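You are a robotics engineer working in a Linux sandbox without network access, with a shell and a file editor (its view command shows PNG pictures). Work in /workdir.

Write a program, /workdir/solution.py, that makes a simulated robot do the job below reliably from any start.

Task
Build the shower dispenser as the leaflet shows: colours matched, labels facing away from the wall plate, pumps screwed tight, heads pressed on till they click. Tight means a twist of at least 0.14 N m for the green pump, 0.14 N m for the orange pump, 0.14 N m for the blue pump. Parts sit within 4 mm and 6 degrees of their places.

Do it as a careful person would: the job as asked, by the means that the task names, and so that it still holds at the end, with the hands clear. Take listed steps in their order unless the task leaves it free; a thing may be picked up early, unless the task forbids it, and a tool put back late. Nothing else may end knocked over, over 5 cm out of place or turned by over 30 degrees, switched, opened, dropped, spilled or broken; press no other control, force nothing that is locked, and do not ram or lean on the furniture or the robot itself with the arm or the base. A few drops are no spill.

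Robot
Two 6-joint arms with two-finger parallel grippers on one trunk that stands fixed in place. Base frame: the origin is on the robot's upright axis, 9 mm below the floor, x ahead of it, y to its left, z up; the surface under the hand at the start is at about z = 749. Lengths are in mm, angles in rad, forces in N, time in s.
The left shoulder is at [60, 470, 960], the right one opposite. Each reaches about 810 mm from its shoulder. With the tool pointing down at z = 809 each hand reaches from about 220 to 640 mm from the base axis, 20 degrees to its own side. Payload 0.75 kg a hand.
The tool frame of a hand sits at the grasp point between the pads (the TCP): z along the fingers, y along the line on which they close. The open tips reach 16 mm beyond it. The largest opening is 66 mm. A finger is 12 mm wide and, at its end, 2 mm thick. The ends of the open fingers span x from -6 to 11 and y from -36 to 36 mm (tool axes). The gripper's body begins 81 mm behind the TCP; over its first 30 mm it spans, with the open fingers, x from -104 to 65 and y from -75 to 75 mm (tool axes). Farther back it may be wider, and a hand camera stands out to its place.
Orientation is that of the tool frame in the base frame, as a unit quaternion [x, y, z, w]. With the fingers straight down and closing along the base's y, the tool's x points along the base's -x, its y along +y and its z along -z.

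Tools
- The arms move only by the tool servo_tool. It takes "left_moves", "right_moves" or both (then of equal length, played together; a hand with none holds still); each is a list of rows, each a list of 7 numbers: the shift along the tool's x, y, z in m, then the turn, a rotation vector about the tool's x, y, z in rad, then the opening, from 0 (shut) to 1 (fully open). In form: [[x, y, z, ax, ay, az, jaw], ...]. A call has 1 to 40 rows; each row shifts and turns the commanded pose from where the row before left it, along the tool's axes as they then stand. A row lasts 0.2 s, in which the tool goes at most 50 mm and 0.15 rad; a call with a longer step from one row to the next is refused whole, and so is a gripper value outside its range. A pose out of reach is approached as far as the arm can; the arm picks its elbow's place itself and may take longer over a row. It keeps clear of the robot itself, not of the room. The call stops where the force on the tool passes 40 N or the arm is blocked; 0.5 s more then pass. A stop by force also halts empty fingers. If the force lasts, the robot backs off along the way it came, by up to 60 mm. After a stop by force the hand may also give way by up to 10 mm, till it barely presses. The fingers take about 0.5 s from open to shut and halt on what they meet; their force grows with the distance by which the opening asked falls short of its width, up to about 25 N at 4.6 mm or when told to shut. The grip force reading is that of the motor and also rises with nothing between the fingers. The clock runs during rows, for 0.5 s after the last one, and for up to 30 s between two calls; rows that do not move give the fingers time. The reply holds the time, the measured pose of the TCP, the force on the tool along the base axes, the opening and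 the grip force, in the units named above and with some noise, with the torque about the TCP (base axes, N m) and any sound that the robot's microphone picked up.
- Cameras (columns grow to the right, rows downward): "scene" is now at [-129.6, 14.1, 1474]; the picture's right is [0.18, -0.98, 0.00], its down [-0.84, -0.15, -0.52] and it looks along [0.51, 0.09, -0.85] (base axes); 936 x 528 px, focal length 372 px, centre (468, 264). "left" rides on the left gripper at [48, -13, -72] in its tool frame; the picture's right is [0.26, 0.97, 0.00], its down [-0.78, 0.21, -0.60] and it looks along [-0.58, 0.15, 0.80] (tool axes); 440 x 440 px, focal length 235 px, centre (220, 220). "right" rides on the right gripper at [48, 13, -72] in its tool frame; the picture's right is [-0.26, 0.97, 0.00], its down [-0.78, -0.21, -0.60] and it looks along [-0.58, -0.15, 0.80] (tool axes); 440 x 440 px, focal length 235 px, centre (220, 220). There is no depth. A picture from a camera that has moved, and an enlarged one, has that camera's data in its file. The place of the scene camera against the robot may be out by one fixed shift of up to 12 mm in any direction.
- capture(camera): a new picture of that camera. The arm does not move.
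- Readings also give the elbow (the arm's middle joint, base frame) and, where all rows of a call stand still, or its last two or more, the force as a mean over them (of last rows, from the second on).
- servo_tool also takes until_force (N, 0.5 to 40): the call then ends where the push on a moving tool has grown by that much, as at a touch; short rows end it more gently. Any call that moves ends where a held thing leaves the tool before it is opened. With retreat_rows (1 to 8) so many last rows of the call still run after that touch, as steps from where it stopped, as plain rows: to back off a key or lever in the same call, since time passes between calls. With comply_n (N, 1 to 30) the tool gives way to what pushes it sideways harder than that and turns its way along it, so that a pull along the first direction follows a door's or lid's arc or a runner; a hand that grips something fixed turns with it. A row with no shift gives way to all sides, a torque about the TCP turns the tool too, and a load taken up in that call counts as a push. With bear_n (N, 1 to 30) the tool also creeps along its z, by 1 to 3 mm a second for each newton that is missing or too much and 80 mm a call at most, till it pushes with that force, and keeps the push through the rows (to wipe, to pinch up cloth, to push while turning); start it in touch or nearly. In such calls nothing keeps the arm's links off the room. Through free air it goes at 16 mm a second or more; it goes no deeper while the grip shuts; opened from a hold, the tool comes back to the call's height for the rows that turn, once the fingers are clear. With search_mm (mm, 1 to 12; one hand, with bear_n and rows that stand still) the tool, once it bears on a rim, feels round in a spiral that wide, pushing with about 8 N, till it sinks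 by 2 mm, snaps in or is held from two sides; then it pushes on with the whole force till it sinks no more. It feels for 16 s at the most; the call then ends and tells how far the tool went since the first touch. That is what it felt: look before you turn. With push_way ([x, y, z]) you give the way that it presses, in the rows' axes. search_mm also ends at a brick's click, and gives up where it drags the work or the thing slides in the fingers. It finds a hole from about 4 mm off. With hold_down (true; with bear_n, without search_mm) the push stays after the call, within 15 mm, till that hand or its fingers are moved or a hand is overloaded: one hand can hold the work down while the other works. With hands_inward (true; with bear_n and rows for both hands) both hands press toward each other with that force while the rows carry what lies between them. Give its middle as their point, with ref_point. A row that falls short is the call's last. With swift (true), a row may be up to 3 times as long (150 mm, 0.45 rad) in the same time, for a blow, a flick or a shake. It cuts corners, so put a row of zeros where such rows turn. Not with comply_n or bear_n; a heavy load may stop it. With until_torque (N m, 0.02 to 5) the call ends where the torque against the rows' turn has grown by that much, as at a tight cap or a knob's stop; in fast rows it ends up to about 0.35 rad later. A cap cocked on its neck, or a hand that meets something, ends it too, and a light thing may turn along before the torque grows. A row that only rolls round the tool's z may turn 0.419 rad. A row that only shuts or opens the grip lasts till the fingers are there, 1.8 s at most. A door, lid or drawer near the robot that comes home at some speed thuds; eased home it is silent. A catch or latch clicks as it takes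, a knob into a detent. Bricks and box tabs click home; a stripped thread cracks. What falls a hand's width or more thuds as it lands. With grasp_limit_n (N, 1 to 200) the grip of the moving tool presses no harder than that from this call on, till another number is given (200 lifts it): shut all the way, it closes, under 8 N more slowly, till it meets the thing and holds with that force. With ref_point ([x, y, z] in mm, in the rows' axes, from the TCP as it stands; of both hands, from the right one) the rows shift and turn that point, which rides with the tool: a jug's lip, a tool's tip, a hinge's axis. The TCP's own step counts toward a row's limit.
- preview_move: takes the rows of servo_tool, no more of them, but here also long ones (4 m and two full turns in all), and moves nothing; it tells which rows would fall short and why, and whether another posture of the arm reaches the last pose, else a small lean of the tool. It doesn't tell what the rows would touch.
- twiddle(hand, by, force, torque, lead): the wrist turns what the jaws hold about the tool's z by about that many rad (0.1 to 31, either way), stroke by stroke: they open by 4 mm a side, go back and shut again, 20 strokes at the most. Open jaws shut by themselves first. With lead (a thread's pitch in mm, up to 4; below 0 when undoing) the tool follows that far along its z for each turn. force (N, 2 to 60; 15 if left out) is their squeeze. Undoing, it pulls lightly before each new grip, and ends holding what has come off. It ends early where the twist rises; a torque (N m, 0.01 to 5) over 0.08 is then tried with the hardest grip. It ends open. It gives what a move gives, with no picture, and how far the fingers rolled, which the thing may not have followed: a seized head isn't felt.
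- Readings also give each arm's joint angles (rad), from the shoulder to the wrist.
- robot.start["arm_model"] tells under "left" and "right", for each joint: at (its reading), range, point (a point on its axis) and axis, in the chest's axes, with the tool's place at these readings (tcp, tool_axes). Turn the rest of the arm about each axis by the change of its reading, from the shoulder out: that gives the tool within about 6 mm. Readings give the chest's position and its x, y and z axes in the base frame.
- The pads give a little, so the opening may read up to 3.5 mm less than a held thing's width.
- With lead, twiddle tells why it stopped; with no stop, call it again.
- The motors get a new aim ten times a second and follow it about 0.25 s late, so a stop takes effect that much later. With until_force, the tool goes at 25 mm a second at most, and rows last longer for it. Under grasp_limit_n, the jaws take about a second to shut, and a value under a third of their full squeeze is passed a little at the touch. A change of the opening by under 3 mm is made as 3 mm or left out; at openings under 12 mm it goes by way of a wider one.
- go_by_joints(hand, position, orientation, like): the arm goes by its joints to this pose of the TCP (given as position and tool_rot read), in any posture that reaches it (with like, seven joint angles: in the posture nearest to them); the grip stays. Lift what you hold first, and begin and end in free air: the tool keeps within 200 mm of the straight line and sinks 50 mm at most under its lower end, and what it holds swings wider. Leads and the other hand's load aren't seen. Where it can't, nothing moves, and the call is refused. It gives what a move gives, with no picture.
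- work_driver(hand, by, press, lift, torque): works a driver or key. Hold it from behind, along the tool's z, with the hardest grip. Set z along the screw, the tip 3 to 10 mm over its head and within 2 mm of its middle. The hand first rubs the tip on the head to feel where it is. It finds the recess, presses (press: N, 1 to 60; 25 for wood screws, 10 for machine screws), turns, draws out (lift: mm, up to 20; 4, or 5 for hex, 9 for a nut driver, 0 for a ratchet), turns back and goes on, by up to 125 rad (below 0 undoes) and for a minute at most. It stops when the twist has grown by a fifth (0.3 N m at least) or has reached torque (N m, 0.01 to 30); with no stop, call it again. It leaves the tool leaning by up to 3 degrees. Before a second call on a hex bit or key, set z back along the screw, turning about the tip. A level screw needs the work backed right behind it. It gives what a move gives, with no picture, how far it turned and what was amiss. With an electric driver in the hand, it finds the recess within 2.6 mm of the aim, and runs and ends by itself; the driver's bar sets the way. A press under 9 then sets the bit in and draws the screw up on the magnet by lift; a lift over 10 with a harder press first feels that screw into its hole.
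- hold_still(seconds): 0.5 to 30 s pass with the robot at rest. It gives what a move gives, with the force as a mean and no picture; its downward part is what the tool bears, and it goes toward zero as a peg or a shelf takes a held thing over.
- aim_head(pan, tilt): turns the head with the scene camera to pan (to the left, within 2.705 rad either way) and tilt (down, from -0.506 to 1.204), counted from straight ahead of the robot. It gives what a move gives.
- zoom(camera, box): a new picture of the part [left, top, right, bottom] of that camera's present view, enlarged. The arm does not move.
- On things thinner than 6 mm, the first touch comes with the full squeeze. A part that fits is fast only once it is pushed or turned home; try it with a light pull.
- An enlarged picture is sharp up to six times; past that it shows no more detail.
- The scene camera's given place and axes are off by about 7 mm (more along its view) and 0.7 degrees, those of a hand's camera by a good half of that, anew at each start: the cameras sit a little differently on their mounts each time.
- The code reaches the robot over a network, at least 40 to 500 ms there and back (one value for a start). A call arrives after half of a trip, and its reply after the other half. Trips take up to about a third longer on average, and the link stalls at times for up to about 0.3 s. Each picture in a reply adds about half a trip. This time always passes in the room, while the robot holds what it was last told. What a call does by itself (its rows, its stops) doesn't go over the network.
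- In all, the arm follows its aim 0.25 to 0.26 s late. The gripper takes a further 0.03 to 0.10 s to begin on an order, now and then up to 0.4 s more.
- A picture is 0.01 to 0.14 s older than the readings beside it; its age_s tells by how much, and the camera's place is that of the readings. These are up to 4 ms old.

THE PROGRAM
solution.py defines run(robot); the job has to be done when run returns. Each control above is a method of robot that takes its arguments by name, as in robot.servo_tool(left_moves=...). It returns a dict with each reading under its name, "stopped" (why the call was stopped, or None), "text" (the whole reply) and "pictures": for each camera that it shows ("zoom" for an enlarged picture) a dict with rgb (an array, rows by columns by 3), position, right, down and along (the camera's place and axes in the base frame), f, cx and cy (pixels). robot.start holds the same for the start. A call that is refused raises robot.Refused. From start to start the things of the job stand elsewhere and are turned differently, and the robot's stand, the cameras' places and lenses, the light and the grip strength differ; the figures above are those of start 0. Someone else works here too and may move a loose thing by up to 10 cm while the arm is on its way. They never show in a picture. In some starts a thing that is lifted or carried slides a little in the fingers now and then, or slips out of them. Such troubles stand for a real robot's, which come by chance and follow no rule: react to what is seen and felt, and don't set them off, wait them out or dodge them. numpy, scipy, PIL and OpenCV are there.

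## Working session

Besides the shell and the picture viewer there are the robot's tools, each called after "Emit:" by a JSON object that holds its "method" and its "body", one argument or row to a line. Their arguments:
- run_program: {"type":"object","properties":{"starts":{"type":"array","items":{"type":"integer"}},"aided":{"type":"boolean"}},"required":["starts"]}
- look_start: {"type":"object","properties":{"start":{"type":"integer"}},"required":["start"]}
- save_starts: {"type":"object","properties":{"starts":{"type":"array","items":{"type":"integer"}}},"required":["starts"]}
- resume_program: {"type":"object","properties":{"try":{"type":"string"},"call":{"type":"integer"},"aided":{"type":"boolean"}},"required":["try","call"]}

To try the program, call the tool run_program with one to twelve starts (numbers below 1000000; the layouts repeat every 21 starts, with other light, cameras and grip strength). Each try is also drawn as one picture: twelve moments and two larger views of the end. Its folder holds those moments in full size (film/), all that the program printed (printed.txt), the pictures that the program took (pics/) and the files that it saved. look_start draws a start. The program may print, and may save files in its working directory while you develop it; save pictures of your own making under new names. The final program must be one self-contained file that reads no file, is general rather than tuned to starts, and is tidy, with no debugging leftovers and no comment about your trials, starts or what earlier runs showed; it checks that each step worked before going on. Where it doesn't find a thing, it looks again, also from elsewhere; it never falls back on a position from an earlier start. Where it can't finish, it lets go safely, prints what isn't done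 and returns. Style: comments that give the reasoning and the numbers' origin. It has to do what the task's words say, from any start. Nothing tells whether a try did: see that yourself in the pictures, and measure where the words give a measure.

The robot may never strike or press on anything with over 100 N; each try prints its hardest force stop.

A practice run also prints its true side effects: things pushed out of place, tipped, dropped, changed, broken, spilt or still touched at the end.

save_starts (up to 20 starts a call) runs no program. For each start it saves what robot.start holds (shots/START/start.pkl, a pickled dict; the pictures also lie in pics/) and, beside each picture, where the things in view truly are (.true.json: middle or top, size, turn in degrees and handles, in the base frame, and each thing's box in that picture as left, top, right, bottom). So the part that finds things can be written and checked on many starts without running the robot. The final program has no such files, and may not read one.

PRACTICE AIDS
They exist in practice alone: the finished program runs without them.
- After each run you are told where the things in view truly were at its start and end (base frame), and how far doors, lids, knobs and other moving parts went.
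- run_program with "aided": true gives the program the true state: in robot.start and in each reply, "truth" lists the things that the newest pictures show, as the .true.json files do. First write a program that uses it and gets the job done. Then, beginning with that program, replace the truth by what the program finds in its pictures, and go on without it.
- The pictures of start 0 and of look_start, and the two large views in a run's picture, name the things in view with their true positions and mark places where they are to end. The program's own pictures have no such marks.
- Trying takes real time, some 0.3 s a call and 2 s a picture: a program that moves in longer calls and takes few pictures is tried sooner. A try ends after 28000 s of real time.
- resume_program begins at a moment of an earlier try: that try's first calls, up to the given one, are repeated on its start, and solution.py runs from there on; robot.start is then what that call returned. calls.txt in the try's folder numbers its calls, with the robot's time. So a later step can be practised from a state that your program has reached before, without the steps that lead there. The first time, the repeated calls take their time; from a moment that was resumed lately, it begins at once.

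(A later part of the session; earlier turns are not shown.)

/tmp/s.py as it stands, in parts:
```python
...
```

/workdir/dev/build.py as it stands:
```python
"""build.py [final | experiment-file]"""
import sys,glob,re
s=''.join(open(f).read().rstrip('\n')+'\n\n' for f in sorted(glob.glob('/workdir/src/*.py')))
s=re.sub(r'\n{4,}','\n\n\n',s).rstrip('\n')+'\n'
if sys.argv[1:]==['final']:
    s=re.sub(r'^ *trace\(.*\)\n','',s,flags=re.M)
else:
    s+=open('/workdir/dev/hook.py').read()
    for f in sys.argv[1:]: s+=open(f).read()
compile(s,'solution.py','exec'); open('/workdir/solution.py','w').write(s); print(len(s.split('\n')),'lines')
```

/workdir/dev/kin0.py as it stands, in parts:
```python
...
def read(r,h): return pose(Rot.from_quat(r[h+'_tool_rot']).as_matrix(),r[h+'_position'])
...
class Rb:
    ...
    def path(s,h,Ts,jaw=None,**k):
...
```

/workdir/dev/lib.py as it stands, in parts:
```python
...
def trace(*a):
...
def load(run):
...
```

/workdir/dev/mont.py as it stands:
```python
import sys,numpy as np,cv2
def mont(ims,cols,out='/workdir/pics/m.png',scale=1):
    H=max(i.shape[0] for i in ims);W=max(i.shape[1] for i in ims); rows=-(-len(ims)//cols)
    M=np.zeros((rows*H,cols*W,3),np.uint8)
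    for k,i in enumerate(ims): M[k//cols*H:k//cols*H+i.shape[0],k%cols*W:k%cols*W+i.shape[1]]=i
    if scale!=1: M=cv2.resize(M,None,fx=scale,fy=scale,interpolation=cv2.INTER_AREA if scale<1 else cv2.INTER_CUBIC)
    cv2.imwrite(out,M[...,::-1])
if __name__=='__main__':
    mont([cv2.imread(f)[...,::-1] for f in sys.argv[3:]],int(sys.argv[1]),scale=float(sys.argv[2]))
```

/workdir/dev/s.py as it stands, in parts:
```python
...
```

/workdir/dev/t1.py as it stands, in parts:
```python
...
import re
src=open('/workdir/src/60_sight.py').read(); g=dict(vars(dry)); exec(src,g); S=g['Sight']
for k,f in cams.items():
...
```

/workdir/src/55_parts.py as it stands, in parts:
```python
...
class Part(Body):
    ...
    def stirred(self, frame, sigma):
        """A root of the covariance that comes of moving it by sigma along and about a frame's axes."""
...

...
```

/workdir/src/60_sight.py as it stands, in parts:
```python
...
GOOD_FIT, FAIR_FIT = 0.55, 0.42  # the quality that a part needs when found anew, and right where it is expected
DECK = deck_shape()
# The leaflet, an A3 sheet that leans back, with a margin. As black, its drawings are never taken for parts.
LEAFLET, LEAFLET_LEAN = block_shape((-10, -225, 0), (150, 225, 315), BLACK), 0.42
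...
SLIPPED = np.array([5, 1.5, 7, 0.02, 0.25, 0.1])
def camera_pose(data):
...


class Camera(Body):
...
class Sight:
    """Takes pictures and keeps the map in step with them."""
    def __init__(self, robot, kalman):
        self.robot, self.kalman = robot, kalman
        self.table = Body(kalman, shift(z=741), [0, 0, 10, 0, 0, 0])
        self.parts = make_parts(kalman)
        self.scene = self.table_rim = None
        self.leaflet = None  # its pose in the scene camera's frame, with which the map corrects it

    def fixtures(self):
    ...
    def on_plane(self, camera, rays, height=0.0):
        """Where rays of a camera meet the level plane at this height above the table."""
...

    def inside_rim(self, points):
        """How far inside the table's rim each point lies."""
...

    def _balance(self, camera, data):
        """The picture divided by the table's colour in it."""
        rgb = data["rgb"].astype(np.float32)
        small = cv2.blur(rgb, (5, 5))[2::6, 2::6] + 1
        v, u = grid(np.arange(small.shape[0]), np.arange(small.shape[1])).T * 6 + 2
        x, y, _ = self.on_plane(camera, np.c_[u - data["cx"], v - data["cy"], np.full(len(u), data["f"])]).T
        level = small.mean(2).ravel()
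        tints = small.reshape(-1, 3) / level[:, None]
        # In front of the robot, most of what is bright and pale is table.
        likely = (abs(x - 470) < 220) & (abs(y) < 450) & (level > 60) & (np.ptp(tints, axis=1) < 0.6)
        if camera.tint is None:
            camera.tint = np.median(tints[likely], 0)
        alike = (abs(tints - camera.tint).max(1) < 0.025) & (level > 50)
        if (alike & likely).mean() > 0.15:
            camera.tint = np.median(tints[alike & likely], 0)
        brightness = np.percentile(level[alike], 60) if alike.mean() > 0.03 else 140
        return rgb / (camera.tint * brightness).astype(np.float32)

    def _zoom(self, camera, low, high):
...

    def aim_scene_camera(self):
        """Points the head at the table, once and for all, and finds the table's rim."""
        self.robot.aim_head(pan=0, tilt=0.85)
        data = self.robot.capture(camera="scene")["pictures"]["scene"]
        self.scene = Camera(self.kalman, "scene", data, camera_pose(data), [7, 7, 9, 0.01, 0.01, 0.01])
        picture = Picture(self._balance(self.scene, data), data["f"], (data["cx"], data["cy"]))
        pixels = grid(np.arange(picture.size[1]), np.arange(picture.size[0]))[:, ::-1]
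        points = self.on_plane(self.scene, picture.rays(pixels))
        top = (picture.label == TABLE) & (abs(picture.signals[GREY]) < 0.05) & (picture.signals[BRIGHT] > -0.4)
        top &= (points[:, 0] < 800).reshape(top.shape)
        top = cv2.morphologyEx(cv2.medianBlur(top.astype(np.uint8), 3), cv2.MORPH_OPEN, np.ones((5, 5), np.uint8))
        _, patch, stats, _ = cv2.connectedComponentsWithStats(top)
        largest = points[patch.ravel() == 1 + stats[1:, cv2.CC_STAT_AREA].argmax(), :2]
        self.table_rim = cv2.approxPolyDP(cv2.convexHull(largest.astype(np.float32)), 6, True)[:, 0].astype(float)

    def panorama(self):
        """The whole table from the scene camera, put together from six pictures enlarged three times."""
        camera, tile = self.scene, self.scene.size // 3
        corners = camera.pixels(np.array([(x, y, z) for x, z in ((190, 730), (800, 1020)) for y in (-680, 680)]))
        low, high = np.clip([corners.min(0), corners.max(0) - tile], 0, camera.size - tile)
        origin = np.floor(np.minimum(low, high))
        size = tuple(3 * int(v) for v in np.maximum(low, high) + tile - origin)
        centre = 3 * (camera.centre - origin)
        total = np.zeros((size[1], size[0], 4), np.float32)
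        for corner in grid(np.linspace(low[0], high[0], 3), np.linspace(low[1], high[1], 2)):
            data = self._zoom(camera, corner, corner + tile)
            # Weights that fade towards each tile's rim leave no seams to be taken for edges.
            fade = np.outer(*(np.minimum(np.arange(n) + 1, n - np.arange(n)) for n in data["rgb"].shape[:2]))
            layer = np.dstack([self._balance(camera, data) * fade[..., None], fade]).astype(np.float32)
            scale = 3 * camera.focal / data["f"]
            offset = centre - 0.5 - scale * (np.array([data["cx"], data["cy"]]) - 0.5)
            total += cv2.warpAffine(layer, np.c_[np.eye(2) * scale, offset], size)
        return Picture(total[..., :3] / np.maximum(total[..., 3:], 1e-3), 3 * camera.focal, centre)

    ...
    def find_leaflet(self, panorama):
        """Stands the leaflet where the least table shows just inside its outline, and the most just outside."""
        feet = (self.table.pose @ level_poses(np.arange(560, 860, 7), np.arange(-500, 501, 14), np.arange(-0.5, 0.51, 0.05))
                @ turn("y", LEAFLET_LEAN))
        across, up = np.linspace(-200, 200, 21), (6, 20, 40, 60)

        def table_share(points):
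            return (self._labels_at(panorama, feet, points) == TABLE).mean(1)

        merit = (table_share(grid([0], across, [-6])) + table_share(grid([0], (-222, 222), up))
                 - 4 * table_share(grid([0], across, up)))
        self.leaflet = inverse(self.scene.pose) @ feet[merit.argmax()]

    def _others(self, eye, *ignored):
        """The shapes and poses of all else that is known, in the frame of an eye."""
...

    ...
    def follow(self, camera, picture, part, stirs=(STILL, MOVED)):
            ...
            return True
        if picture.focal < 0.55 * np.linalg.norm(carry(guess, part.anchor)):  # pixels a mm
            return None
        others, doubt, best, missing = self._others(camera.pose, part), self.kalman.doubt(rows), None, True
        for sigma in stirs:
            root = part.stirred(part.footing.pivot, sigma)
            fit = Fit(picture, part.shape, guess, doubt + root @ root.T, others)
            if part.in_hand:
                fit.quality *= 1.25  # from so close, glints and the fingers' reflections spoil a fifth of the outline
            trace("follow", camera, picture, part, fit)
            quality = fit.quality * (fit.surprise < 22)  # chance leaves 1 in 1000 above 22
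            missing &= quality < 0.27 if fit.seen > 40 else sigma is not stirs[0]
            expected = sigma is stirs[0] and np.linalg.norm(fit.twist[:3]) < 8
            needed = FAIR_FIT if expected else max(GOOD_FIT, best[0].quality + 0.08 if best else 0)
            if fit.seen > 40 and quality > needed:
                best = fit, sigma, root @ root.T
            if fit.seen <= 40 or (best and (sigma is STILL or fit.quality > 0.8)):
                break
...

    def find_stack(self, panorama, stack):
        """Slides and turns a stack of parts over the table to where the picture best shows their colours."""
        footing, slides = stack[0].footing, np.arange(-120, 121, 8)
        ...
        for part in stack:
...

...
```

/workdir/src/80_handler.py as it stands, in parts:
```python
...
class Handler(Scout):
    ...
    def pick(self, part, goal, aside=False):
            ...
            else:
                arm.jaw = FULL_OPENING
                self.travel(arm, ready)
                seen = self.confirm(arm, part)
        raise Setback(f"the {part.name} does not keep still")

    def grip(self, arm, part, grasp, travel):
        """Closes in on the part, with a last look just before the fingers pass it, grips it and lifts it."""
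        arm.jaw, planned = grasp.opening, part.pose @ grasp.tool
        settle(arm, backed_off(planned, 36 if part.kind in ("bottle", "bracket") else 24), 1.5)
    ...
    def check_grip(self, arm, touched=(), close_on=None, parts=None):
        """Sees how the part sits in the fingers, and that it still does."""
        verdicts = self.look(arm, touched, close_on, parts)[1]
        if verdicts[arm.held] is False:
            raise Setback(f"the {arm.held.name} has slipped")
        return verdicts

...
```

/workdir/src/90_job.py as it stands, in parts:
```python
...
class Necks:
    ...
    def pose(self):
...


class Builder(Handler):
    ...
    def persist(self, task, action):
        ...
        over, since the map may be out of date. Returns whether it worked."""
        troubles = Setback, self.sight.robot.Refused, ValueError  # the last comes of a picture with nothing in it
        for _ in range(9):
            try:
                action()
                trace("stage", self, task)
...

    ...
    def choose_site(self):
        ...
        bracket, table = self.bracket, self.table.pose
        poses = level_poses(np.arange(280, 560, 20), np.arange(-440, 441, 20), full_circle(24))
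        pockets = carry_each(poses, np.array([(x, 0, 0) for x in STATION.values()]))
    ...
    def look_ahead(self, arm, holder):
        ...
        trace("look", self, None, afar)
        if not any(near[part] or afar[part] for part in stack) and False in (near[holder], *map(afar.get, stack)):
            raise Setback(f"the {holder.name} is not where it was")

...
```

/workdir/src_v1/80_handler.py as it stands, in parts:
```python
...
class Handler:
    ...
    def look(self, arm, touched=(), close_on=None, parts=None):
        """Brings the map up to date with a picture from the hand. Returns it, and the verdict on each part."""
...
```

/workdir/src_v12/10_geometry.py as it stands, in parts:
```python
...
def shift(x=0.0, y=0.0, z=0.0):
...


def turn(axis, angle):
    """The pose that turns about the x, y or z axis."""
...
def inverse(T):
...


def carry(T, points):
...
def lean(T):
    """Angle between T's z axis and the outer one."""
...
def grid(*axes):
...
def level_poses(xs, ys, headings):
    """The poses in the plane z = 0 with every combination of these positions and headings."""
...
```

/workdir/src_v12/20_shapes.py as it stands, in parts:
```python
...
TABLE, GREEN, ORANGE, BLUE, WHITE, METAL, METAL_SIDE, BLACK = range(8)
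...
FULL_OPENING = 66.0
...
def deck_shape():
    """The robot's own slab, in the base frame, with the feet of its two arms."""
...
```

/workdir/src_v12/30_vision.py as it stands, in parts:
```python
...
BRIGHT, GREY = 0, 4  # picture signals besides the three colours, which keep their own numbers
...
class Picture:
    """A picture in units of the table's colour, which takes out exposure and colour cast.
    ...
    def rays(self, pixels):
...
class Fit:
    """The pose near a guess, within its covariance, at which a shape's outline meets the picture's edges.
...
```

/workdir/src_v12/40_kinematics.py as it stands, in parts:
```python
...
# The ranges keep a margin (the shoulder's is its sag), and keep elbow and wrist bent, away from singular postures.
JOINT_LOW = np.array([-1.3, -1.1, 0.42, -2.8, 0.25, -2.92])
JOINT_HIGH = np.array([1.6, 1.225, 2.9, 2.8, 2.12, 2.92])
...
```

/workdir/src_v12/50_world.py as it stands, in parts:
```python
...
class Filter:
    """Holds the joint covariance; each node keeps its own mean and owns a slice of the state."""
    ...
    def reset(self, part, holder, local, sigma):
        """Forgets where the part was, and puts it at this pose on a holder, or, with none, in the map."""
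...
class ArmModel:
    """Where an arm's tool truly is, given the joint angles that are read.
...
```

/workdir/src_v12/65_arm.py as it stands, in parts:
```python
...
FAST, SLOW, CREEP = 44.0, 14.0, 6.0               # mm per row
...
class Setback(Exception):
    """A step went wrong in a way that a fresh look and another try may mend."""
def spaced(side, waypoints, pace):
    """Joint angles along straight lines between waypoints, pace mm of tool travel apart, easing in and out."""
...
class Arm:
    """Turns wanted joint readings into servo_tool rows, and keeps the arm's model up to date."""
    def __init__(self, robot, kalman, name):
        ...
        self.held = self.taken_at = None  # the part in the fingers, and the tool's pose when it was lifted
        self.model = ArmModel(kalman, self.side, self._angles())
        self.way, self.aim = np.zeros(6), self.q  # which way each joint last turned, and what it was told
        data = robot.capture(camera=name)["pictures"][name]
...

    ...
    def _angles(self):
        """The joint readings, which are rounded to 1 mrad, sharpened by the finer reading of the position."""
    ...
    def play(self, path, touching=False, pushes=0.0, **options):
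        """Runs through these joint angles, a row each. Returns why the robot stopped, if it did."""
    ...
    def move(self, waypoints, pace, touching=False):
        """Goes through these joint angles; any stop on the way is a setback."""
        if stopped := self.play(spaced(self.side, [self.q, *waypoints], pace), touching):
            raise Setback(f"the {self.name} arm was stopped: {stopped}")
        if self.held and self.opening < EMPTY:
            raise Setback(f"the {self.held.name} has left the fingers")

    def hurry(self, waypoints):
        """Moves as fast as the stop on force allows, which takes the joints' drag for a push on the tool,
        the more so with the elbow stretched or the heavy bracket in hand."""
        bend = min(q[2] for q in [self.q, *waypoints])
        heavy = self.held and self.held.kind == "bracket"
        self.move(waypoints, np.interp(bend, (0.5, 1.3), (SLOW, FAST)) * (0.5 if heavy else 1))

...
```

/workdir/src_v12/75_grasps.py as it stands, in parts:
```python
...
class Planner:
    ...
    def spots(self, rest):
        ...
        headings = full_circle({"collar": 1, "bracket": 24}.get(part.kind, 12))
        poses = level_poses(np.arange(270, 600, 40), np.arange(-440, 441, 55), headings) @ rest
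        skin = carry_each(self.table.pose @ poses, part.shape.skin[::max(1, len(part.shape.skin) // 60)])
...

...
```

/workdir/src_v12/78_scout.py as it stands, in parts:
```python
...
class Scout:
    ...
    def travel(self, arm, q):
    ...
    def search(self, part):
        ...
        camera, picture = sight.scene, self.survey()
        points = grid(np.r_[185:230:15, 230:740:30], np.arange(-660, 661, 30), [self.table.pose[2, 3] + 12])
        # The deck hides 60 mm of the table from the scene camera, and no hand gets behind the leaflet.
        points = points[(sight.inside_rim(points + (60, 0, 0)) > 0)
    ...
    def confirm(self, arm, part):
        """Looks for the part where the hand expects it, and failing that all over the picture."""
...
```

```bash
cd /workdir; python3 - <<'E'
import sys
sys.path.insert(0,'dev'); from sub import sub
sub('src/60_sight.py','''                fit.quality *= 1.25  # from so close, glints and the fingers' reflections spoil a fifth of the outline
''','''                fit.quality /= UNSPOILT
''')
sub('src/60_sight.py','''DECK = deck_shape()
''','''UNSPOILT = 0.8  # the share of a held part's outline that glints and the fingers' reflections leave
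DECK = deck_shape()
''')
sub('src/60_sight.py','''    def find_stack(self, panorama, stack):
''','''    def find_swung(self, camera, picture, part):
        """Searches for a held part swung far round the line on which the fingers close, and enters it in the map."""
        view, pivot, others = inverse(camera.pose), part.pivot, self._others(camera.pose, part)
        root, swings = part.stirred(pivot, SLIPPED), (-1.3, -0.9, -0.5, 0.5, 0.9, 1.3)
        guesses = [view @ pivot @ turn("y", swing) @ inverse(pivot) @ part.pose for swing in swings]
        fit = max((Fit(picture, part.shape, guess, root @ root.T, others) for guess in guesses),
                  key=lambda fit: fit.quality * (fit.seen > 100))
        if fit.seen <= 100 or fit.quality < UNSPOILT * GOOD_FIT or lean(inverse(view @ part.pose) @ fit.pose) < 0.3:
            return False
        self.kalman.reset(part, part.holder, camera.local @ fit.pose, [2, 2, 2, 0.05, 0.05, 0.05])
        trace("say", "SWUNG", part.name, fit.quality)
        return True

    def find_stack(self, panorama, stack):
''')
sub('src/80_handler.py','''        """Sees how the part sits in the fingers, and that it still does."""
        verdicts = self.look(arm, touched, close_on, parts)[1]
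        if verdicts[arm.held] is False:
            raise Setback(f"the {arm.held.name} has slipped")
''','''        """Sees how the part sits in the fingers, and that it still does. A long one may swing by its own weight."""
        part, (picture, verdicts) = arm.held, self.look(arm, touched, close_on, parts)
        if not verdicts[part] and part.shape.reach > 50 and self.sight.find_swung(arm.camera, picture, part):
            raise Setback(f"the {part.name} has swung round in the fingers")
        if verdicts[part] is False:
            raise Setback(f"the {part.name} has slipped")
''')
sub('src/90_job.py','''        if not any(near[part] or afar[part] for part in stack) and False''','''        if not near[arm.held] and afar[arm.held] is False:
            raise Setback(f"the {arm.held.name} has slipped")
        if not any(near[part] or afar[part] for part in stack) and False''')
E
cat > dev/t19.py <<'E'
exec(open('/workdir/dev/lib.py').read())
import json
ims=[]
for r in ('090_start212','090_start217','090_start209','090_start214'):
    f=sorted(glob.glob(f'runs/{r}/pics/0??_scene.json'))[-1]; d=json.load(open(f)); im=cv2.imread(f[:-4]+'png')[...,::-1]
    P=grid(np.arange(1200,-300,-4),np.arange(1200,-1200,-4),[745]); c=carry(inverse(camera_pose(d)),P); uv=(c[:,:2]/c[:,2:]*d['f']+(d['cx'],d['cy'])).reshape(375,600,2).astype(np.float32)
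    t=cv2.remap(im,uv[...,0],uv[...,1],1); t[::50]=t[::50]//2+100; t[:,::50]=t[:,::50]//2+100; ims.append(t)
mont(ims,2)
E
python3 dev/t19.py; cat src/10_geometry.py | grep -A6 "def lean\|def level_poses\|def heading"
```

```text
def heading(T):
    """The turn about z that comes nearest to T's rotation."""
    return np.arctan2(T[1, 0] - T[0, 1], T[0, 0] + T[1, 1])


def lean(T):
    """Angle between T's z axis and the outer one."""
    return np.arccos(np.clip(T[2, 2], -1, 1))


def full_circle(count):
    return np.arange(count) * 2 * np.pi / count
--
def level_poses(xs, ys, headings):
    """The poses in the plane z = 0 with every combination of these positions and headings."""
    places = np.array([shift(x, y) for x, y in grid(xs, ys)])
    return (places[:, None] @ np.array([turn("z", a) for a in headings])).reshape(-1, 4, 4)


CUBE = grid((-1, 1), (-1, 1), (-1, 1))
```

View /workdir/pics/m.png

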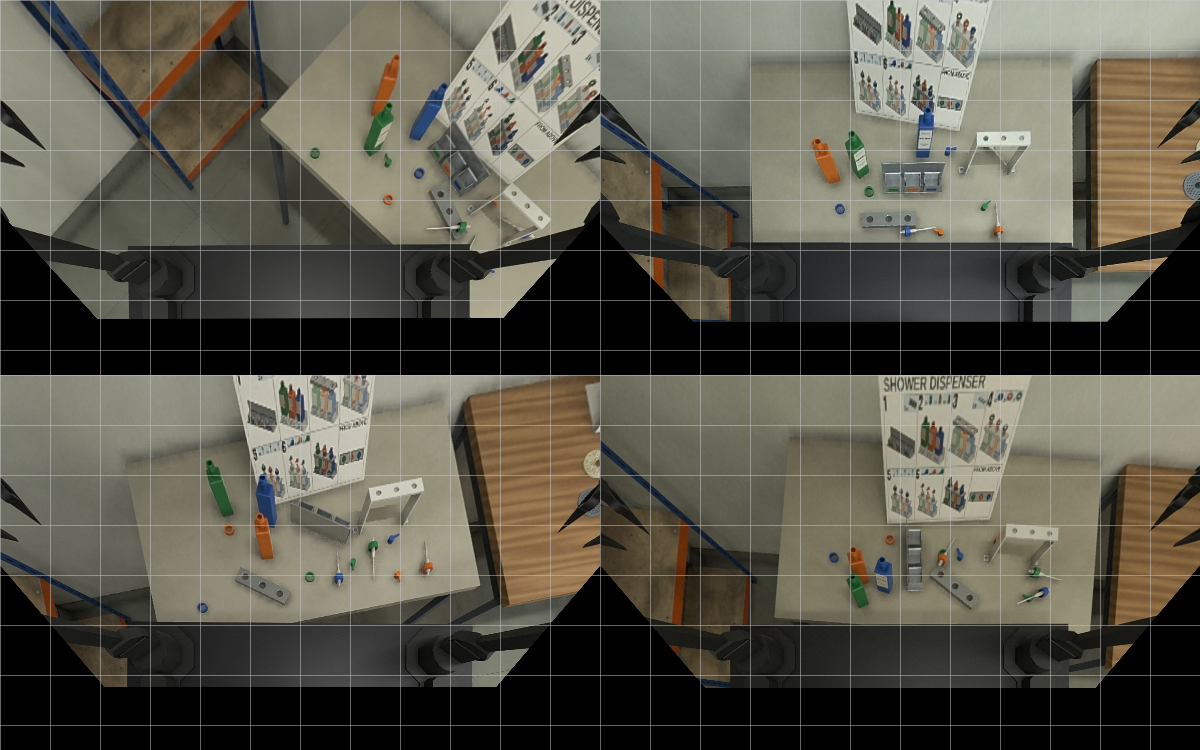

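```bash
cd /workdir; python3 - <<'E'
import sys
sys.path.insert(0,'dev'); from sub import sub
f='src/60_sight.py'
sub(f,'''        self.scene = self.table_rim = None
''','''        self.scene = self.table_rim = None
        self.front = np.eye(4)  # the base frame of a robot that would stand square in front of the table
''')
sub(f,'''        x, y, _ = self.on_plane(camera, np.c_[u - data["cx"], v - data["cy"], np.full(len(u), data["f"])]).T
        level = small.mean(2).ravel()
        tints = small.reshape(-1, 3) / level[:, None]
        # In front of the robot, most of what is bright and pale is table.
        likely = (abs(x - 470) < 220) & (abs(y) < 450) & (level > 60) & (np.ptp(tints, axis=1) < 0.6)
        if camera.tint is None:
            camera.tint = np.median(tints[likely], 0)
        alike = (abs(tints - camera.tint).max(1) < 0.025) & (level > 50)
        if (alike & likely).mean() > 0.15:
            camera.tint = np.median(tints[alike & likely], 0)
        brightness = np.percentile(level[alike], 60) if alike.mean() > 0.03 else 140
        return rgb / (camera.tint * brightness).astype(np.float32)
''','''        points = self.on_plane(camera, np.c_[u - data["cx"], v - data["cy"], np.full(len(u), data["f"])])
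        level = small.mean(2).ravel()
        tints = small.reshape(-1, 3) / level[:, None]
        # In the work area, most of what is pale is table; any floor that shows there is darker.
        likely = self._in_work_area(points) & (level > 60) & (np.ptp(tints, axis=1) < 0.6)
        if camera.tint is None and likely.sum() > 200:
            camera.tint = np.median(tints[likely & (level >= np.median(level[likely]))], 0)
        tint = self.scene.tint if camera.tint is None else camera.tint
        alike = (abs(tints - tint).max(1) < 0.025) & (level > 50)
        if (alike & likely).mean() > 0.15:
            tint = camera.tint = np.median(tints[alike & likely], 0)
        brightness = np.percentile(level[alike], 60) if alike.mean() > 0.03 else 140
        return rgb / (tint * brightness).astype(np.float32)
''')
sub(f,'''    def _balance(self, camera, data):
''','''    def _in_work_area(self, points):
        x, y, _ = carry(inverse(self.front), points).T
        return (abs(x - 470) < 220) & (abs(y) < 450)

    def _balance(self, camera, data):
''')
s=open(f).read(); a=s.index('    def aim_scene_camera'); b=s.index('    def panorama')
s=s[:a]+'''    def _find_rim(self, data):
        """Draws the table's rim round those patches of its colour that reach into the work area.
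        Returns the share of that area that lies inside."""
        picture = Picture(self._balance(self.scene, data), data["f"], (data["cx"], data["cy"]))
        pixels = grid(np.arange(picture.size[1]), np.arange(picture.size[0]))[:, ::-1]
        points = self.on_plane(self.scene, picture.rays(pixels))
        top = (picture.label == TABLE) & (abs(picture.signals[GREY]) < 0.05) & (picture.signals[BRIGHT] > -0.4)
        top &= (carry(inverse(self.front), points)[:, 0] < 800).reshape(top.shape)  # the wall behind looks alike
        top = cv2.morphologyEx(cv2.medianBlur(top.astype(np.uint8), 3), cv2.MORPH_OPEN, np.ones((5, 5), np.uint8))
        patch, work = cv2.connectedComponents(top)[1].ravel(), self._in_work_area(points)
        table = points[np.isin(patch, 1 + np.flatnonzero(np.bincount(patch[work])[1:] > 100)), :2]
        self.table_rim = cv2.approxPolyDP(cv2.convexHull(table.astype(np.float32)), 6, True)[:, 0].astype(float)
        return (self.inside_rim(points[work]) > 0).mean()

    def aim_scene_camera(self):
        """Points the head at the table, once and for all. If the table does not lie straight ahead, the
        robot stands aslant, and the front is turned to face the table's middle."""
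        for _ in range(4):
            x, y, _ = carry(self.front, (470, 0, 0))
            self.robot.aim_head(pan=float(np.arctan2(y, x + 200)), tilt=0.85)  # the neck is 200 mm behind the origin
            data = self.robot.capture(camera="scene")["pictures"]["scene"]
            self.scene = self.scene or Camera(self.kalman, "scene", data, np.eye(4), [7, 7, 9, 0.01, 0.01, 0.01])
            self.scene.local, self.scene.tint = camera_pose(data), None
            if self._find_rim(data) > 0.8:
                break
            moments = cv2.moments(self.table_rim.astype(np.float32))
            towards = turn("z", np.arctan2(moments["m01"], moments["m10"]))
            self.front = towards @ shift((self.table_rim @ towards[:2, 0]).min() - TABLE_EDGE)

'''+s[b:]
open(f,'w').write(s)
sub(f,'''DECK = deck_shape()
''','''DECK = deck_shape()
TABLE_EDGE = 230.0  # where the table comes into the scene camera's view, beyond the deck
''')
sub(f,'''        corners = camera.pixels(np.array([(x, y, z) for x, z in ((190, 730), (800, 1020)) for y in (-680, 680)]))
''','''        corners = camera.pixels(carry(self.front, [(x, y, z) for x, z in ((190, 730), (800, 1020)) for y in (-680, 680)]))
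''')
sub(f,'''        feet = (self.table.pose @ level_poses(np.arange(560, 860, 7), np.arange(-500, 501, 14), np.arange(-0.5, 0.51, 0.05))
                @ turn("y", LEAFLET_LEAN))
''','''        places = self.front @ level_poses(np.arange(560, 860, 7), np.arange(-500, 501, 14), np.arange(-0.5, 0.51, 0.05))
        feet = self.table.pose @ places @ turn("y", LEAFLET_LEAN)
''')
sub('src/75_grasps.py','''        poses = level_poses(np.arange(270, 600, 40)''','''        poses = self.room.sight.front @ level_poses(np.arange(270, 600, 40)''')
sub('src/90_job.py','''        poses = level_poses(np.arange(280, 560, 20)''','''        poses = self.sight.front @ level_poses(np.arange(280, 560, 20)''')
sub('src/78_scout.py','''        points = grid(np.r_[185:230:15, 230:740:30], np.arange(-660, 661, 30), [self.table.pose[2, 3] + 12])
''','''        points = carry(self.table.pose @ sight.front, grid(np.r_[185:230:15, 230:740:30], np.arange(-660, 661, 30), [12]))
''')
sub('src/40_kinematics.py','JOINT_LOW = np.array([-1.3,','JOINT_LOW = np.array([-1.9,')
f='src/65_arm.py'
sub(f,'''        self.model = ArmModel(kalman, self.side, self._angles())
''','''        self.wary = False  # whether it has run into something that the map did not show
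        self.model = ArmModel(kalman, self.side, self._angles())
''')
sub(f,'''        if stopped := self.play(spaced(self.side, [self.q, *waypoints], pace), touching):
''','''        if stopped := self.play(spaced(self.side, [self.q, *waypoints], pace), touching):
            self.wary = True
''')
sub(f,'''        the more so with the elbow stretched or the heavy bracket in hand."""
''','''        the more so with the elbow stretched or the heavy bracket in hand. That stop comes late, so a wary arm goes slowly."""
''')
sub(f,'''np.interp(bend, (0.5, 1.3), (SLOW, FAST))''','''np.interp(bend, (0.5, 1.3), (SLOW, SLOW if self.wary else FAST))''')
sub('src/90_job.py','''        troubles = Setback, self.sight.robot.Refused, ValueError  # the last comes of a picture with nothing in it
''','''        troubles = Setback, self.sight.robot.Refused, ValueError  # the last comes of a picture with nothing in it
        for arm in self.arms:
            arm.wary = False
''')
sub('src/80_handler.py','''                arm.jaw = FULL_OPENING
                self.travel(arm, ready)
                seen = self.confirm(arm, part)
''','''                arm.jaw = FULL_OPENING
                try:
                    self.travel(arm, ready)
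                except Setback:
                    grasp.cost += 4
                    raise
                seen = self.confirm(arm, part)
''')
E
grep -n "def carry" -A4 src/10_geometry.py; cat >> dev/hook.py <<'E'
Sight.front = np.eye(4); Arm.wary = False
E
cat > dev/t20.py <<'E'
exec(open('/workdir/dev/lib.py').read())
import json
for r in sorted(glob.glob('runs/090_*')):
    fs=sorted(glob.glob(f'{r}/pics/0??_scene.json'))
    if not fs: continue
    d=json.load(open(fs[-1])); d['rgb']=cv2.imread(fs[-1][:-4]+'png')[...,::-1]
    S=Sight(None,Filter()); S.scene=Camera(S.kalman,'scene',d,camera_pose(d),[1]*6)
    sh=S._find_rim(d); m=cv2.moments(S.table_rim.astype(np.float32)); a=np.arctan2(m['m01'],m['m10'])
    print(r[-3:],'%.2f'%sh,(S.scene.tint*100).round(1),'%.0f'%np.degrees(a),(S.table_rim@[np.cos(a),np.sin(a)]).min().round(),S.table_rim.round().astype(int).tolist())
E
python3 dev/t20.py
```

```text
30:def carry(T, points):
31-    return np.asarray(points) @ T[:3, :3].T + T[:3, 3]
32-
33-
34:def carry_each(poses, points):
35-    """The points (or the centres of balls) at each of an array of poses."""
36-    return np.einsum("...ij,nj->...ni", poses[..., :3, :3], points[:, :3]) + poses[..., None, :3, 3]
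37-
38-
209 0.97 [107.  103.6  89.4] 0 212.0 [[795, 692], [761, 697], [216, 570], [212, 27], [344, -689], [358, -716], [372, -724], [795, -640]]
211 0.95 [107.6 103.2  89.2] -4 227.0 [[797, -690], [796, 622], [272, 612], [253, -658], [274, -684]]
212 0.36 [107.6 104.3  88. ] -39 404.0 [[731, 155], [702, 153], [302, -270], [227, -372], [192, -735], [211, -805], [276, -931], [295, -948], [465, -833], [799, -491], [798, 93]]
213 0.88 [107.3 105.   87.6] -3 201.0 [[798, -687], [795, 629], [249, 549], [230, 532], [230, 464], [279, 25], [386, -724], [416, -745]]
214 1.00 [109.3 105.   85.7] -18 69.0 [[800, -808], [800, 463], [713, 480], [545, 493], [232, 501], [205, 155], [169, -711], [175, -752], [192, -766]]
215 0.96 [111.6 105.   83.3] 11 209.0 [[800, -521], [795, 756], [698, 753], [224, 666], [219, 194], [319, -572], [331, -589], [350, -594]]
216 1.00 [107.9 102.3  89.7] 1 216.0 [[797, -623], [797, 644], [219, 629], [210, 624], [232, -644]]
217 1.00 [103.6 104.2  92.2] -5 188.0 [[797, -691], [796, 620], [707, 626], [541, 618], [248, 591], [235, 585], [232, -690], [248, -696]]
218 0.98 [107.7 104.   88.2] -12 192.0 [[800, 508], [351, 593], [330, 588], [322, 576], [212, 12], [208, -680], [796, -801]]
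219 1.00 [112.1 102.8  85.2] -11 125.0 [[791, 571], [225, 521], [243, -627], [249, -739], [267, -763], [799, -733], [800, 302]]
```

```bash
cd /workdir; sed -i 's/if self._find_rim(data) > 0.8:/if self._find_rim(data) > 0.65:/' src/60_sight.py; python3 dev/build.py; mkdir -p keep; cp -r runs/090_start217/pics keep/pics217; for r in runs/090_*; do mkdir -p keep/$(basename $r); cp $r/pics/0??_scene.* keep/$(basename $r)/; done; rm -rf runs/090_*/{pics,film}; du -sh runs keep
```

```text
2925 lines
1.1G	runs
187M	keep
```

Emit:
{"method": "run_program", "body": {
  "starts": [212,217,220,221]
}}

```text
start 212: the program ran to its end; ended at 2927 s after 1297 calls; force stops 0; side effects: none; picture: runs/097_start212/film.png
truly, at the start (base frame, mm): dispenser bracket middle [512.0, -599.0, 785.0], turned -146.0 degrees; shampoo bottle middle [590.0, -289.0, 822.0], turned -55.0 degrees; green collar middle [571.0, -65.0, 754.0], turned 115.0 degrees; conditioner bottle middle [740.0, -313.0, 822.0], turned -10.0 degrees; orange collar middle [389.0, -354.0, 754.0], turned 119.0 degrees; body wash bottle middle [650.0, -465.0, 822.0], turned -15.0 degrees; blue collar middle [491.0, -476.0, 754.0], turned -68.0 degrees; neck plate middle [335.0, -587.0, 758.0], turned -153.0 degrees; green pump middle [270.0, -576.0, 769.0], turned 34.0 degrees; green pump head middle [539.0, -347.0, 759.0], turned 110.0 degrees; orange pump middle [184.0, -666.0, 762.0], turned -29.0 degrees; orange pump head middle [378.0, -763.0, 759.0], turned -57.0 degrees; blue pump middle [275.0, -849.0, 762.0], turned 52.0 degrees; blue pump head middle [110.0, -746.0, 759.0], turned -33.0 degrees
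truly, at the end (base frame, mm): dispenser bracket middle [434.0, -260.0, 785.0], turned 54.0 degrees; shampoo bottle middle [392.0, -321.0, 826.0], turned 54.0 degrees; green collar middle [392.0, -321.0, 877.0], turned -153.0 degrees; conditioner bottle middle [436.0, -260.0, 826.0], turned 53.0 degrees; orange collar middle [436.0, -261.0, 877.0], turned -59.0 degrees; body wash bottle middle [480.0, -200.0, 826.0], turned 53.0 degrees; blue collar middle [480.0, -201.0, 877.0], turned 83.0 degrees; neck plate middle [435.0, -262.0, 865.0], turned 53.0 degrees; green pump middle [392.0, -321.0, 847.0], turned -95.0 degrees; green pump head middle [401.0, -328.0, 922.0], turned 52.0 degrees; orange pump middle [436.0, -260.0, 847.0], turned 132.0 degrees; orange pump head middle [445.0, -267.0, 922.0], turned 54.0 degrees; blue pump middle [480.0, -200.0, 847.0], turned 154.0 degrees; blue pump head middle [110.0, -746.0, 759.0], turned -33.0 degrees; dispenser leaflet middle [656.0, -742.0, 882.0], turned -132.0 degrees
Trying to press the blue head on: no hand can get a view
Trying to press the blue head on: no hand can get a view
Trying to press the blue head on: the blue head is nowhere to be seen
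Trying to press the blue head on: the blue head is nowhere to be seen
Trying to press the blue head on: the blue head is nowhere to be seen
Trying to press the blue head on: no hand can get a view
Trying to press the blue head on: the blue head is nowhere to be seen
Trying to press the blue head on: the blue head is nowhere to be seen
Trying to press the blue head on: the blue head is nowhere to be seen
Not done: press the blue head on

start 217: the program ran to its end; ended at 1396 s after 773 calls; force stops 0; side effects: none; picture: runs/097_start217/film.png
truly, at the start (base frame, mm): dispenser bracket middle [450.0, -45.0, 772.0], turned -89.0 degrees; shampoo bottle middle [508.0, 161.0, 810.0], turned -53.0 degrees; green collar middle [423.0, 128.0, 742.0], turned -14.0 degrees; conditioner bottle middle [483.0, 272.0, 810.0], turned 104.0 degrees; orange collar middle [612.0, 338.0, 742.0], turned 8.0 degrees; body wash bottle middle [584.0, -87.0, 810.0], turned -90.0 degrees; blue collar middle [354.0, 245.0, 742.0], turned 107.0 degrees; neck plate middle [308.0, 49.0, 745.0], turned 91.0 degrees; green pump middle [577.0, -371.0, 749.0], turned -133.0 degrees; green pump head middle [366.0, -341.0, 746.0], turned 45.0 degrees; orange pump middle [304.0, -384.0, 749.0], turned 1.0 degrees; orange pump head middle [260.0, -148.0, 746.0], turned 162.0 degrees; blue pump middle [266.0, -69.0, 749.0], turned -147.0 degrees; blue pump head middle [581.0, -198.0, 746.0], turned 14.0 degrees
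truly, at the end (base frame, mm): dispenser bracket middle [390.0, -197.0, 772.0], turned 44.0 degrees; shampoo bottle middle [338.0, -250.0, 814.0], turned 44.0 degrees; green collar middle [337.0, -250.0, 865.0], turned -156.0 degrees; conditioner bottle middle [391.0, -199.0, 814.0], turned 43.0 degrees; orange collar middle [391.0, -199.0, 865.0], turned 10.0 degrees; body wash bottle middle [446.0, -146.0, 814.0], turned 44.0 degrees; blue collar middle [446.0, -146.0, 865.0], turned -8.0 degrees; neck plate middle [391.0, -198.0, 852.0], turned -137.0 degrees; green pump middle [338.0, -250.0, 834.0], turned -85.0 degrees; green pump head middle [346.0, -258.0, 910.0], turned 44.0 degrees; orange pump middle [391.0, -199.0, 834.0], turned -5.0 degrees; orange pump head middle [399.0, -207.0, 910.0], turned 45.0 degrees; blue pump middle [446.0, -146.0, 834.0], turned 141.0 degrees; blue pump head middle [454.0, -154.0, 910.0], turned 45.0 degrees
The dispenser is built.

start 220: the program ran to its end; ended at 1453 s after 801 calls; force stops 0; side effects: none; picture: runs/097_start220/film.png
truly, at the start (base frame, mm): dispenser bracket middle [521.0, -8.0, 773.0], turned 95.0 degrees; shampoo bottle middle [400.0, 151.0, 811.0], turned -11.0 degrees; green collar middle [316.0, 305.0, 743.0], turned 167.0 degrees; conditioner bottle middle [349.0, 54.0, 811.0], turned 67.0 degrees; orange collar middle [574.0, 252.0, 743.0], turned -3.0 degrees; body wash bottle middle [428.0, -76.0, 811.0], turned 161.0 degrees; blue collar middle [445.0, 238.0, 743.0], turned 145.0 degrees; neck plate middle [328.0, -253.0, 746.0], turned -172.0 degrees; green pump middle [387.0, -411.0, 750.0], turned 162.0 degrees; green pump head middle [296.0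, -367.0, 747.0], turned 145.0 degrees; orange pump middle [306.0, -542.0, 751.0], turned -81.0 degrees; orange pump head middle [422.0, -594.0, 747.0], turned -94.0 degrees; blue pump middle [590.0, -264.0, 750.0], turned 127.0 degrees; blue pump head middle [562.0, -403.0, 747.0], turned -174.0 degrees
truly, at the end (base frame, mm): dispenser bracket middle [293.0, -127.0, 773.0], turned 89.0 degrees; shampoo bottle middle [293.0, -203.0, 815.0], turned 89.0 degrees; green collar middle [293.0, -202.0, 866.0], turned 17.0 degrees; conditioner bottle middle [294.0, -128.0, 815.0], turned 89.0 degrees; orange collar middle [295.0, -127.0, 866.0], turned -91.0 degrees; body wash bottle middle [297.0, -52.0, 815.0], turned 88.0 degrees; blue collar middle [297.0, -52.0, 866.0], turned -86.0 degrees; neck plate middle [295.0, -127.0, 853.0], turned -92.0 degrees; green pump middle [293.0, -203.0, 836.0], turned 137.0 degrees; green pump head middle [304.0, -203.0, 911.0], turned 88.0 degrees; orange pump middle [294.0, -128.0, 836.0], turned 120.0 degrees; orange pump head middle [306.0, -128.0, 911.0], turned 90.0 degrees; blue pump middle [297.0, -52.0, 835.0], turned 67.0 degrees; blue pump head middle [308.0, -52.0, 911.0], turned 90.0 degrees
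Trying to screw the green pump tight: the dispenser has turned along
The dispenser is built.

start 221: the program ran to its end; ended at 1616 s after 829 calls; force stops 0; side effects: none; picture: runs/097_start221/film.png
truly, at the start (base frame, mm): dispenser bracket middle [462.0, 2.0, 771.0], turned 166.0 degrees; shampoo bottle middle [575.0, 156.0, 809.0], turned 62.0 degrees; green collar middle [450.0, 404.0, 741.0], turned -26.0 degrees; conditioner bottle middle [620.0, 275.0, 809.0], turned -9.0 degrees; orange collar middle [450.0, 280.0, 741.0], turned -116.0 degrees; body wash bottle middle [397.0, 189.0, 809.0], turned -67.0 degrees; blue collar middle [342.0, 282.0, 741.0], turned -44.0 degrees; neck plate middle [276.0, 30.0, 744.0], turned -96.0 degrees; green pump middle [553.0, -484.0, 748.0], turned -141.0 degrees; green pump head middle [418.0, -479.0, 745.0], turned 164.0 degrees; orange pump middle [391.0, -222.0, 748.0], turned 139.0 degrees; orange pump head middle [444.0, -230.0, 745.0], turned -86.0 degrees; blue pump middle [358.0, -229.0, 748.0], turned 118.0 degrees; blue pump head middle [566.0, -134.0, 745.0], turned 18.0 degrees
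truly, at the end (base frame, mm): dispenser bracket middle [378.0, 120.0, 771.0], turned 59.0 degrees; shampoo bottle middle [340.0, 54.0, 813.0], turned 58.0 degrees; green collar middle [341.0, 55.0, 864.0], turned -23.0 degrees; conditioner bottle middle [379.0, 120.0, 813.0], turned 58.0 degrees; orange collar middle [380.0, 120.0, 864.0], turned 23.0 degrees; body wash bottle middle [418.0, 183.0, 813.0], turned 57.0 degrees; blue collar middle [418.0, 184.0, 864.0], turned 71.0 degrees; neck plate middle [379.0, 120.0, 851.0], turned -121.0 degrees; green pump middle [340.0, 54.0, 833.0], turned -49.0 degrees; green pump head middle [350.0, 49.0, 909.0], turned 60.0 degrees; orange pump middle [379.0, 120.0, 833.0], turned -51.0 degrees; orange pump head middle [389.0, 114.0, 909.0], turned 60.0 degrees; blue pump middle [418.0, 183.0, 833.0], turned 80.0 degrees; blue pump head middle [428.0, 177.0, 909.0], turned 60.0 degrees
The dispenser is built.
```

```bash
cd /workdir; grep -v " mv " runs/097_start212/trace.txt | grep -n "bhe\|blue head\|SETBACK\|STAGE find\|+.*ra:" | cut -c1-170 | head -50; python3 dev/s.py 097 | cut -c1-200 | head
```

```text
1: 15    21   look s +gbo:0.78 +obo:0.81 +bbo:0.86!42 +ra:0.85 +pl:0.59 +gpu:0.84 +gco:0.86 +oco:0.86 +bco:0.87 +ghe:0.87 +ohe:0.63 LOST ['br', 'opu', 'bpu', 'bhe']
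18: 50   114   look s gbo:0.84 obo:0.79 bbo:0.86 pl:0.78 gpu:0.84 gco:0.86 oco:0.85 bco:0.86 ghe:0.87 ohe:0.64 +br:0.75!19 LOST ['opu', 'bpu', 'bhe']
19: 56   114   look s gbo:0.85 obo:0.79 bbo:0.87 br:0.75 pl:0.77 gpu:0.84 gco:0.86 oco:0.85 bco:0.86 ghe:0.87 ohe:0.66 LOST ['opu', 'bpu', 'bhe']
52:103   256   look s gbo:0.84 obo:0.80 bbo:0.87 br:0.75 pl:0.78 gpu:0.83 gco:0.85 oco:0.85 bco:0.86 ghe:0.87 ohe:0.67 LOST ['opu', 'bpu', 'bhe']
55:113   271   look s +bpu:0.60 gbo:0.85 obo:0.79 bbo:0.87 br:0.76 pl:0.77 gpu:0.84 bpu:0.83 gco:0.86 oco:0.85 bco:0.85 ghe:0.87 ohe:0.69 LOST ['opu', 'bhe']
56:113   271   SEARCH blue head [ 207.  -627.3  754.7]
58:115   280   SEARCH blue head [ 190.2 -402.4  754.7]
60:117   284   SEARCH blue head [ 695.1 -336.1  754.7]
62:121   292   SEARCH blue head [ 494.5 -694.4  754.7]
64:123   297   SEARCH blue head [ 726.  -471.4  754.7]
66:126   312   SEARCH blue head [ 805.2 -342.7  754.7]
68:128   319   SEARCH blue head [ 250.7 -878.6  754.7]
70:131   336   SEARCH blue head [ 965.9 -154.3  754.7]
71:131   336   SEARCH blue head [ 181.3 -539.4  754.7]
73:134   340   SEARCH blue head [634.   49.3 754.7]
75:137   353   SEARCH blue head [ 431.9 -658.6  754.7]
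77:140   364   SEARCH blue head [ 609.  -353.6  754.7]
79:143   372   SEARCH blue head [ 372.5 -822.5  754.7]
81:145   381   SEARCH blue head [742.3  34.5 754.7]
83:148   398   SEARCH blue head [ 246.6 -889.7  754.7]
85:151   411   SEARCH blue head [ 187.3 -400.1  754.7]
87:153   418 STAGE find the parts cpu 49 mem ['275', '275']
110:199   490   look s gbo:0.84 obo:0.80 bbo:0.87 br:0.76 pl:0.75 gpu:0.83 bpu:0.80 gco:0.85 oco:0.85 bco:0.86 ghe:0.87 ohe:0.66 LOST ['opu', 'bhe']
300:493   951   look s gbo:0.76 obo:0.79 bbo:0.83 br:0.67 pl:0.78 gpu:0.84 bpu:0.83 gco:0.82 oco:0.84 bco:0.84 ghe:0.83 ohe:0.67 LOST ['opu', 'bhe']
476:843  1621   look s br:0.67 pl:0.76 gpu:0.84 opu:0.82 bpu:0.80 gco:0.83 oco:0.82 bco:0.81 ghe:0.87 ohe:0.86 LOST ['bhe']
477:843  1621   SEARCH blue head [ 561.1 -281.5  757.2]
479:846  1630   SEARCH blue head [ 207.  -627.3  757.2]
481:848  1637   SEARCH blue head [ 185.  -403.   757.2]
483:850  1641   SEARCH blue head [ 456.7 -375.7  757.2]
485:852  1646   SEARCH blue head [ 946.  -119.1  757.2]
486:852  1646   SEARCH blue head [ 537.7 -214.7  757.2]
488:856  1653   SEARCH blue head [ 388.9 -220.5  757.2]
490:858  1664   SEARCH blue head [ 388.9 -220.5  757.2]
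492:860  1668   SEARCH blue head [744.1  42.7 757.2]
494:863  1682   SEARCH blue head [ 384.2 -322.4  757.2]
496:866  1695   SEARCH blue head [ 480.9 -255.7  757.2]
498:868  1704   SEARCH blue head [ 421.2 -126.2  757.2]
500:871  1718   SEARCH blue head [ 370.1 -339.9  757.2]
502:876  1729 SETBACK no hand can get a view ['fit_head', 'fit', 'bring', 'pick', 'choose_grasp', 'examine', 'view']
504:883  1735   look s +bhe:0.56 gbo:0.71 br:0.64 pl:0.74 gpu:0.83 opu:0.82 bpu:0.81 gco:0.77 oco:0.81 bco:0.81 ghe:0.86 ohe:0.86 bhe:0.00 bhe:0.00 LOST ['bhe']
505:889  1735   look s gbo:0.73 br:0.63 pl:0.74 gpu:0.84 opu:0.82 bpu:0.81 gco:0.77 oco:0.81 bco:0.81 ghe:0.86 ohe:0.86 bhe:0.00 bhe:0.00 LOST ['bhe']
506:889  1735   SEARCH blue head [ 567.5 -291.5  756.6]
508:892  1750   SEARCH blue head [ 207.  -627.3  756.6]
510:894  1756   SEARCH blue head [ 932.5 -117.9  756.6]
511:897  1770   look r bhe:0.05 bhe:0.15 LOST ['bhe']
512:899  1770   SEARCH blue head [ 185.  -403.   756.6]
514:902  1788   SEARCH blue head [ 456.7 -375.7  756.6]
516:904  1794   SEARCH blue head [741.8  39.8 756.6]
518:907  1808   SEARCH blue head [ 387.1 -300.7  756.6]
520:910  1821   SEARCH blue head [ 438.1 -231.   756.6]
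097_start212 relays 3 hops {'grhe': 3} 1297  2925 , '281']
  56 SEARCH orange pump [ 201.1 -622.6 753.3]; 58 SEARCH orange pump [ 190.2 -402.4 753.3]; 60 SEARCH orange pump [ 674.6 -319.7 753.3]; 64 SEARCH orange pump [908. -88.6 753.3]; 68 SEARCH orange pump
  876 SETBACK no hand can get a view [fit_head, fit, bring, pick, choose_grasp, examine, view]
  889 SEARCH blue head [ 567.5 -291.5 756.6]; 892 SEARCH blue head [ 207. -627.3 756.6]; 894 SEARCH blue head [ 932.5 -117.9 756.6]; 899 SEARCH blue head [ 185. -403. 756.6]; 902 SEARCH blue head [ 45
  928 SETBACK no hand can get a view [fit_head, fit, bring, pick, choose_grasp, examine, view]
  941 SEARCH blue head [ 567.5 -291.5 756.5]; 944 SEARCH blue head [ 210.5 -634.9 756.5]; 946 SEARCH blue head [ 185. -403. 756.5]; 948 SEARCH blue head [ 456.7 -375.7 756.5]; 950 SEARCH blue head [ 9
  985 SETBACK the blue head is nowhere to be seen [fit_head, fit, bring, pick, search]
  998 SEARCH blue head [ 567.5 -291.5 756.2]; 1001 SEARCH blue head [ 207. -627.3 756.2]; 1003 SEARCH blue head [ 190.2 -402.4 756.2]; 1005 SEARCH blue head [ 954.8 -126.1 756.2]; 1005 SEARCH blue hea
  1036 SETBACK the blue head is nowhere to be seen [fit_head, fit, bring, pick, search]
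  1049 SEARCH blue head [ 567.5 -291.5 756.2]; 1052 SEARCH blue head [ 207. -627.3 756.2]; 1054 SEARCH blue head [ 190.2 -402.4 756.2]; 1056 SEARCH blue head [ 451.5 -376.3 756.2]; 1058 SEARCH blue he
```

```bash
cd /workdir; cat > dev/t20.py <<'E'
exec(open('/workdir/dev/lib.py').read())
import json
r=sys.argv[1]
fs=sorted(glob.glob(f'{r}/pics/0??_scene.json'))[1:]; print(fs)
class R:
    i=0
    def aim_head(s,**k): print(k)
    def capture(s,camera):
        f=fs[s.i]; s.i+=1; d=json.load(open(f)); d['rgb']=cv2.imread(f[:-4]+'png')[...,::-1]; s.d=d; return {'pictures':{'scene':d}}
S=Sight(R(),Filter()); S.aim_scene_camera(); print(S.front,S.table_rim.round().tolist())
d=S.robot.d; im=d['rgb'].copy(); p=Picture(S._balance(S.scene,d),d['f'],(d['cx'],d['cy']))
top=(p.label==TABLE)&(abs(p.signals[GREY])<.05)&(p.signals[BRIGHT]>-.4); im[top]=im[top]//2+np.uint8([0,100,0])
cv2.polylines(im,[S.scene.pixels(np.c_[S.table_rim,np.full(len(S.table_rim),741)]).astype(np.int32)],True,(255,0,255)); mont([im],1)
E
python3 dev/t20.py runs/097_start212
```

```text
['runs/097_start212/pics/009_scene.json', 'runs/097_start212/pics/011_scene.json']
{'pan': 0.0, 'tilt': 0.85}
{'pan': -0.5205901830385351, 'tilt': 0.85}
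[[   0.8    0.6    0.   135.7]
 [  -0.6    0.8    0.  -108.7]
 [   0.     0.     1.     0. ]
 [   0.     0.     0.     1. ]] [[731.0, 148.0], [711.0, 151.0], [688.0, 141.0], [275.0, -304.0], [226.0, -383.0], [197.0, -709.0], [261.0, -899.0], [295.0, -951.0], [481.0, -832.0], [842.0, -507.0], [1097.0, -179.0], [873.0, 30.0]]
```

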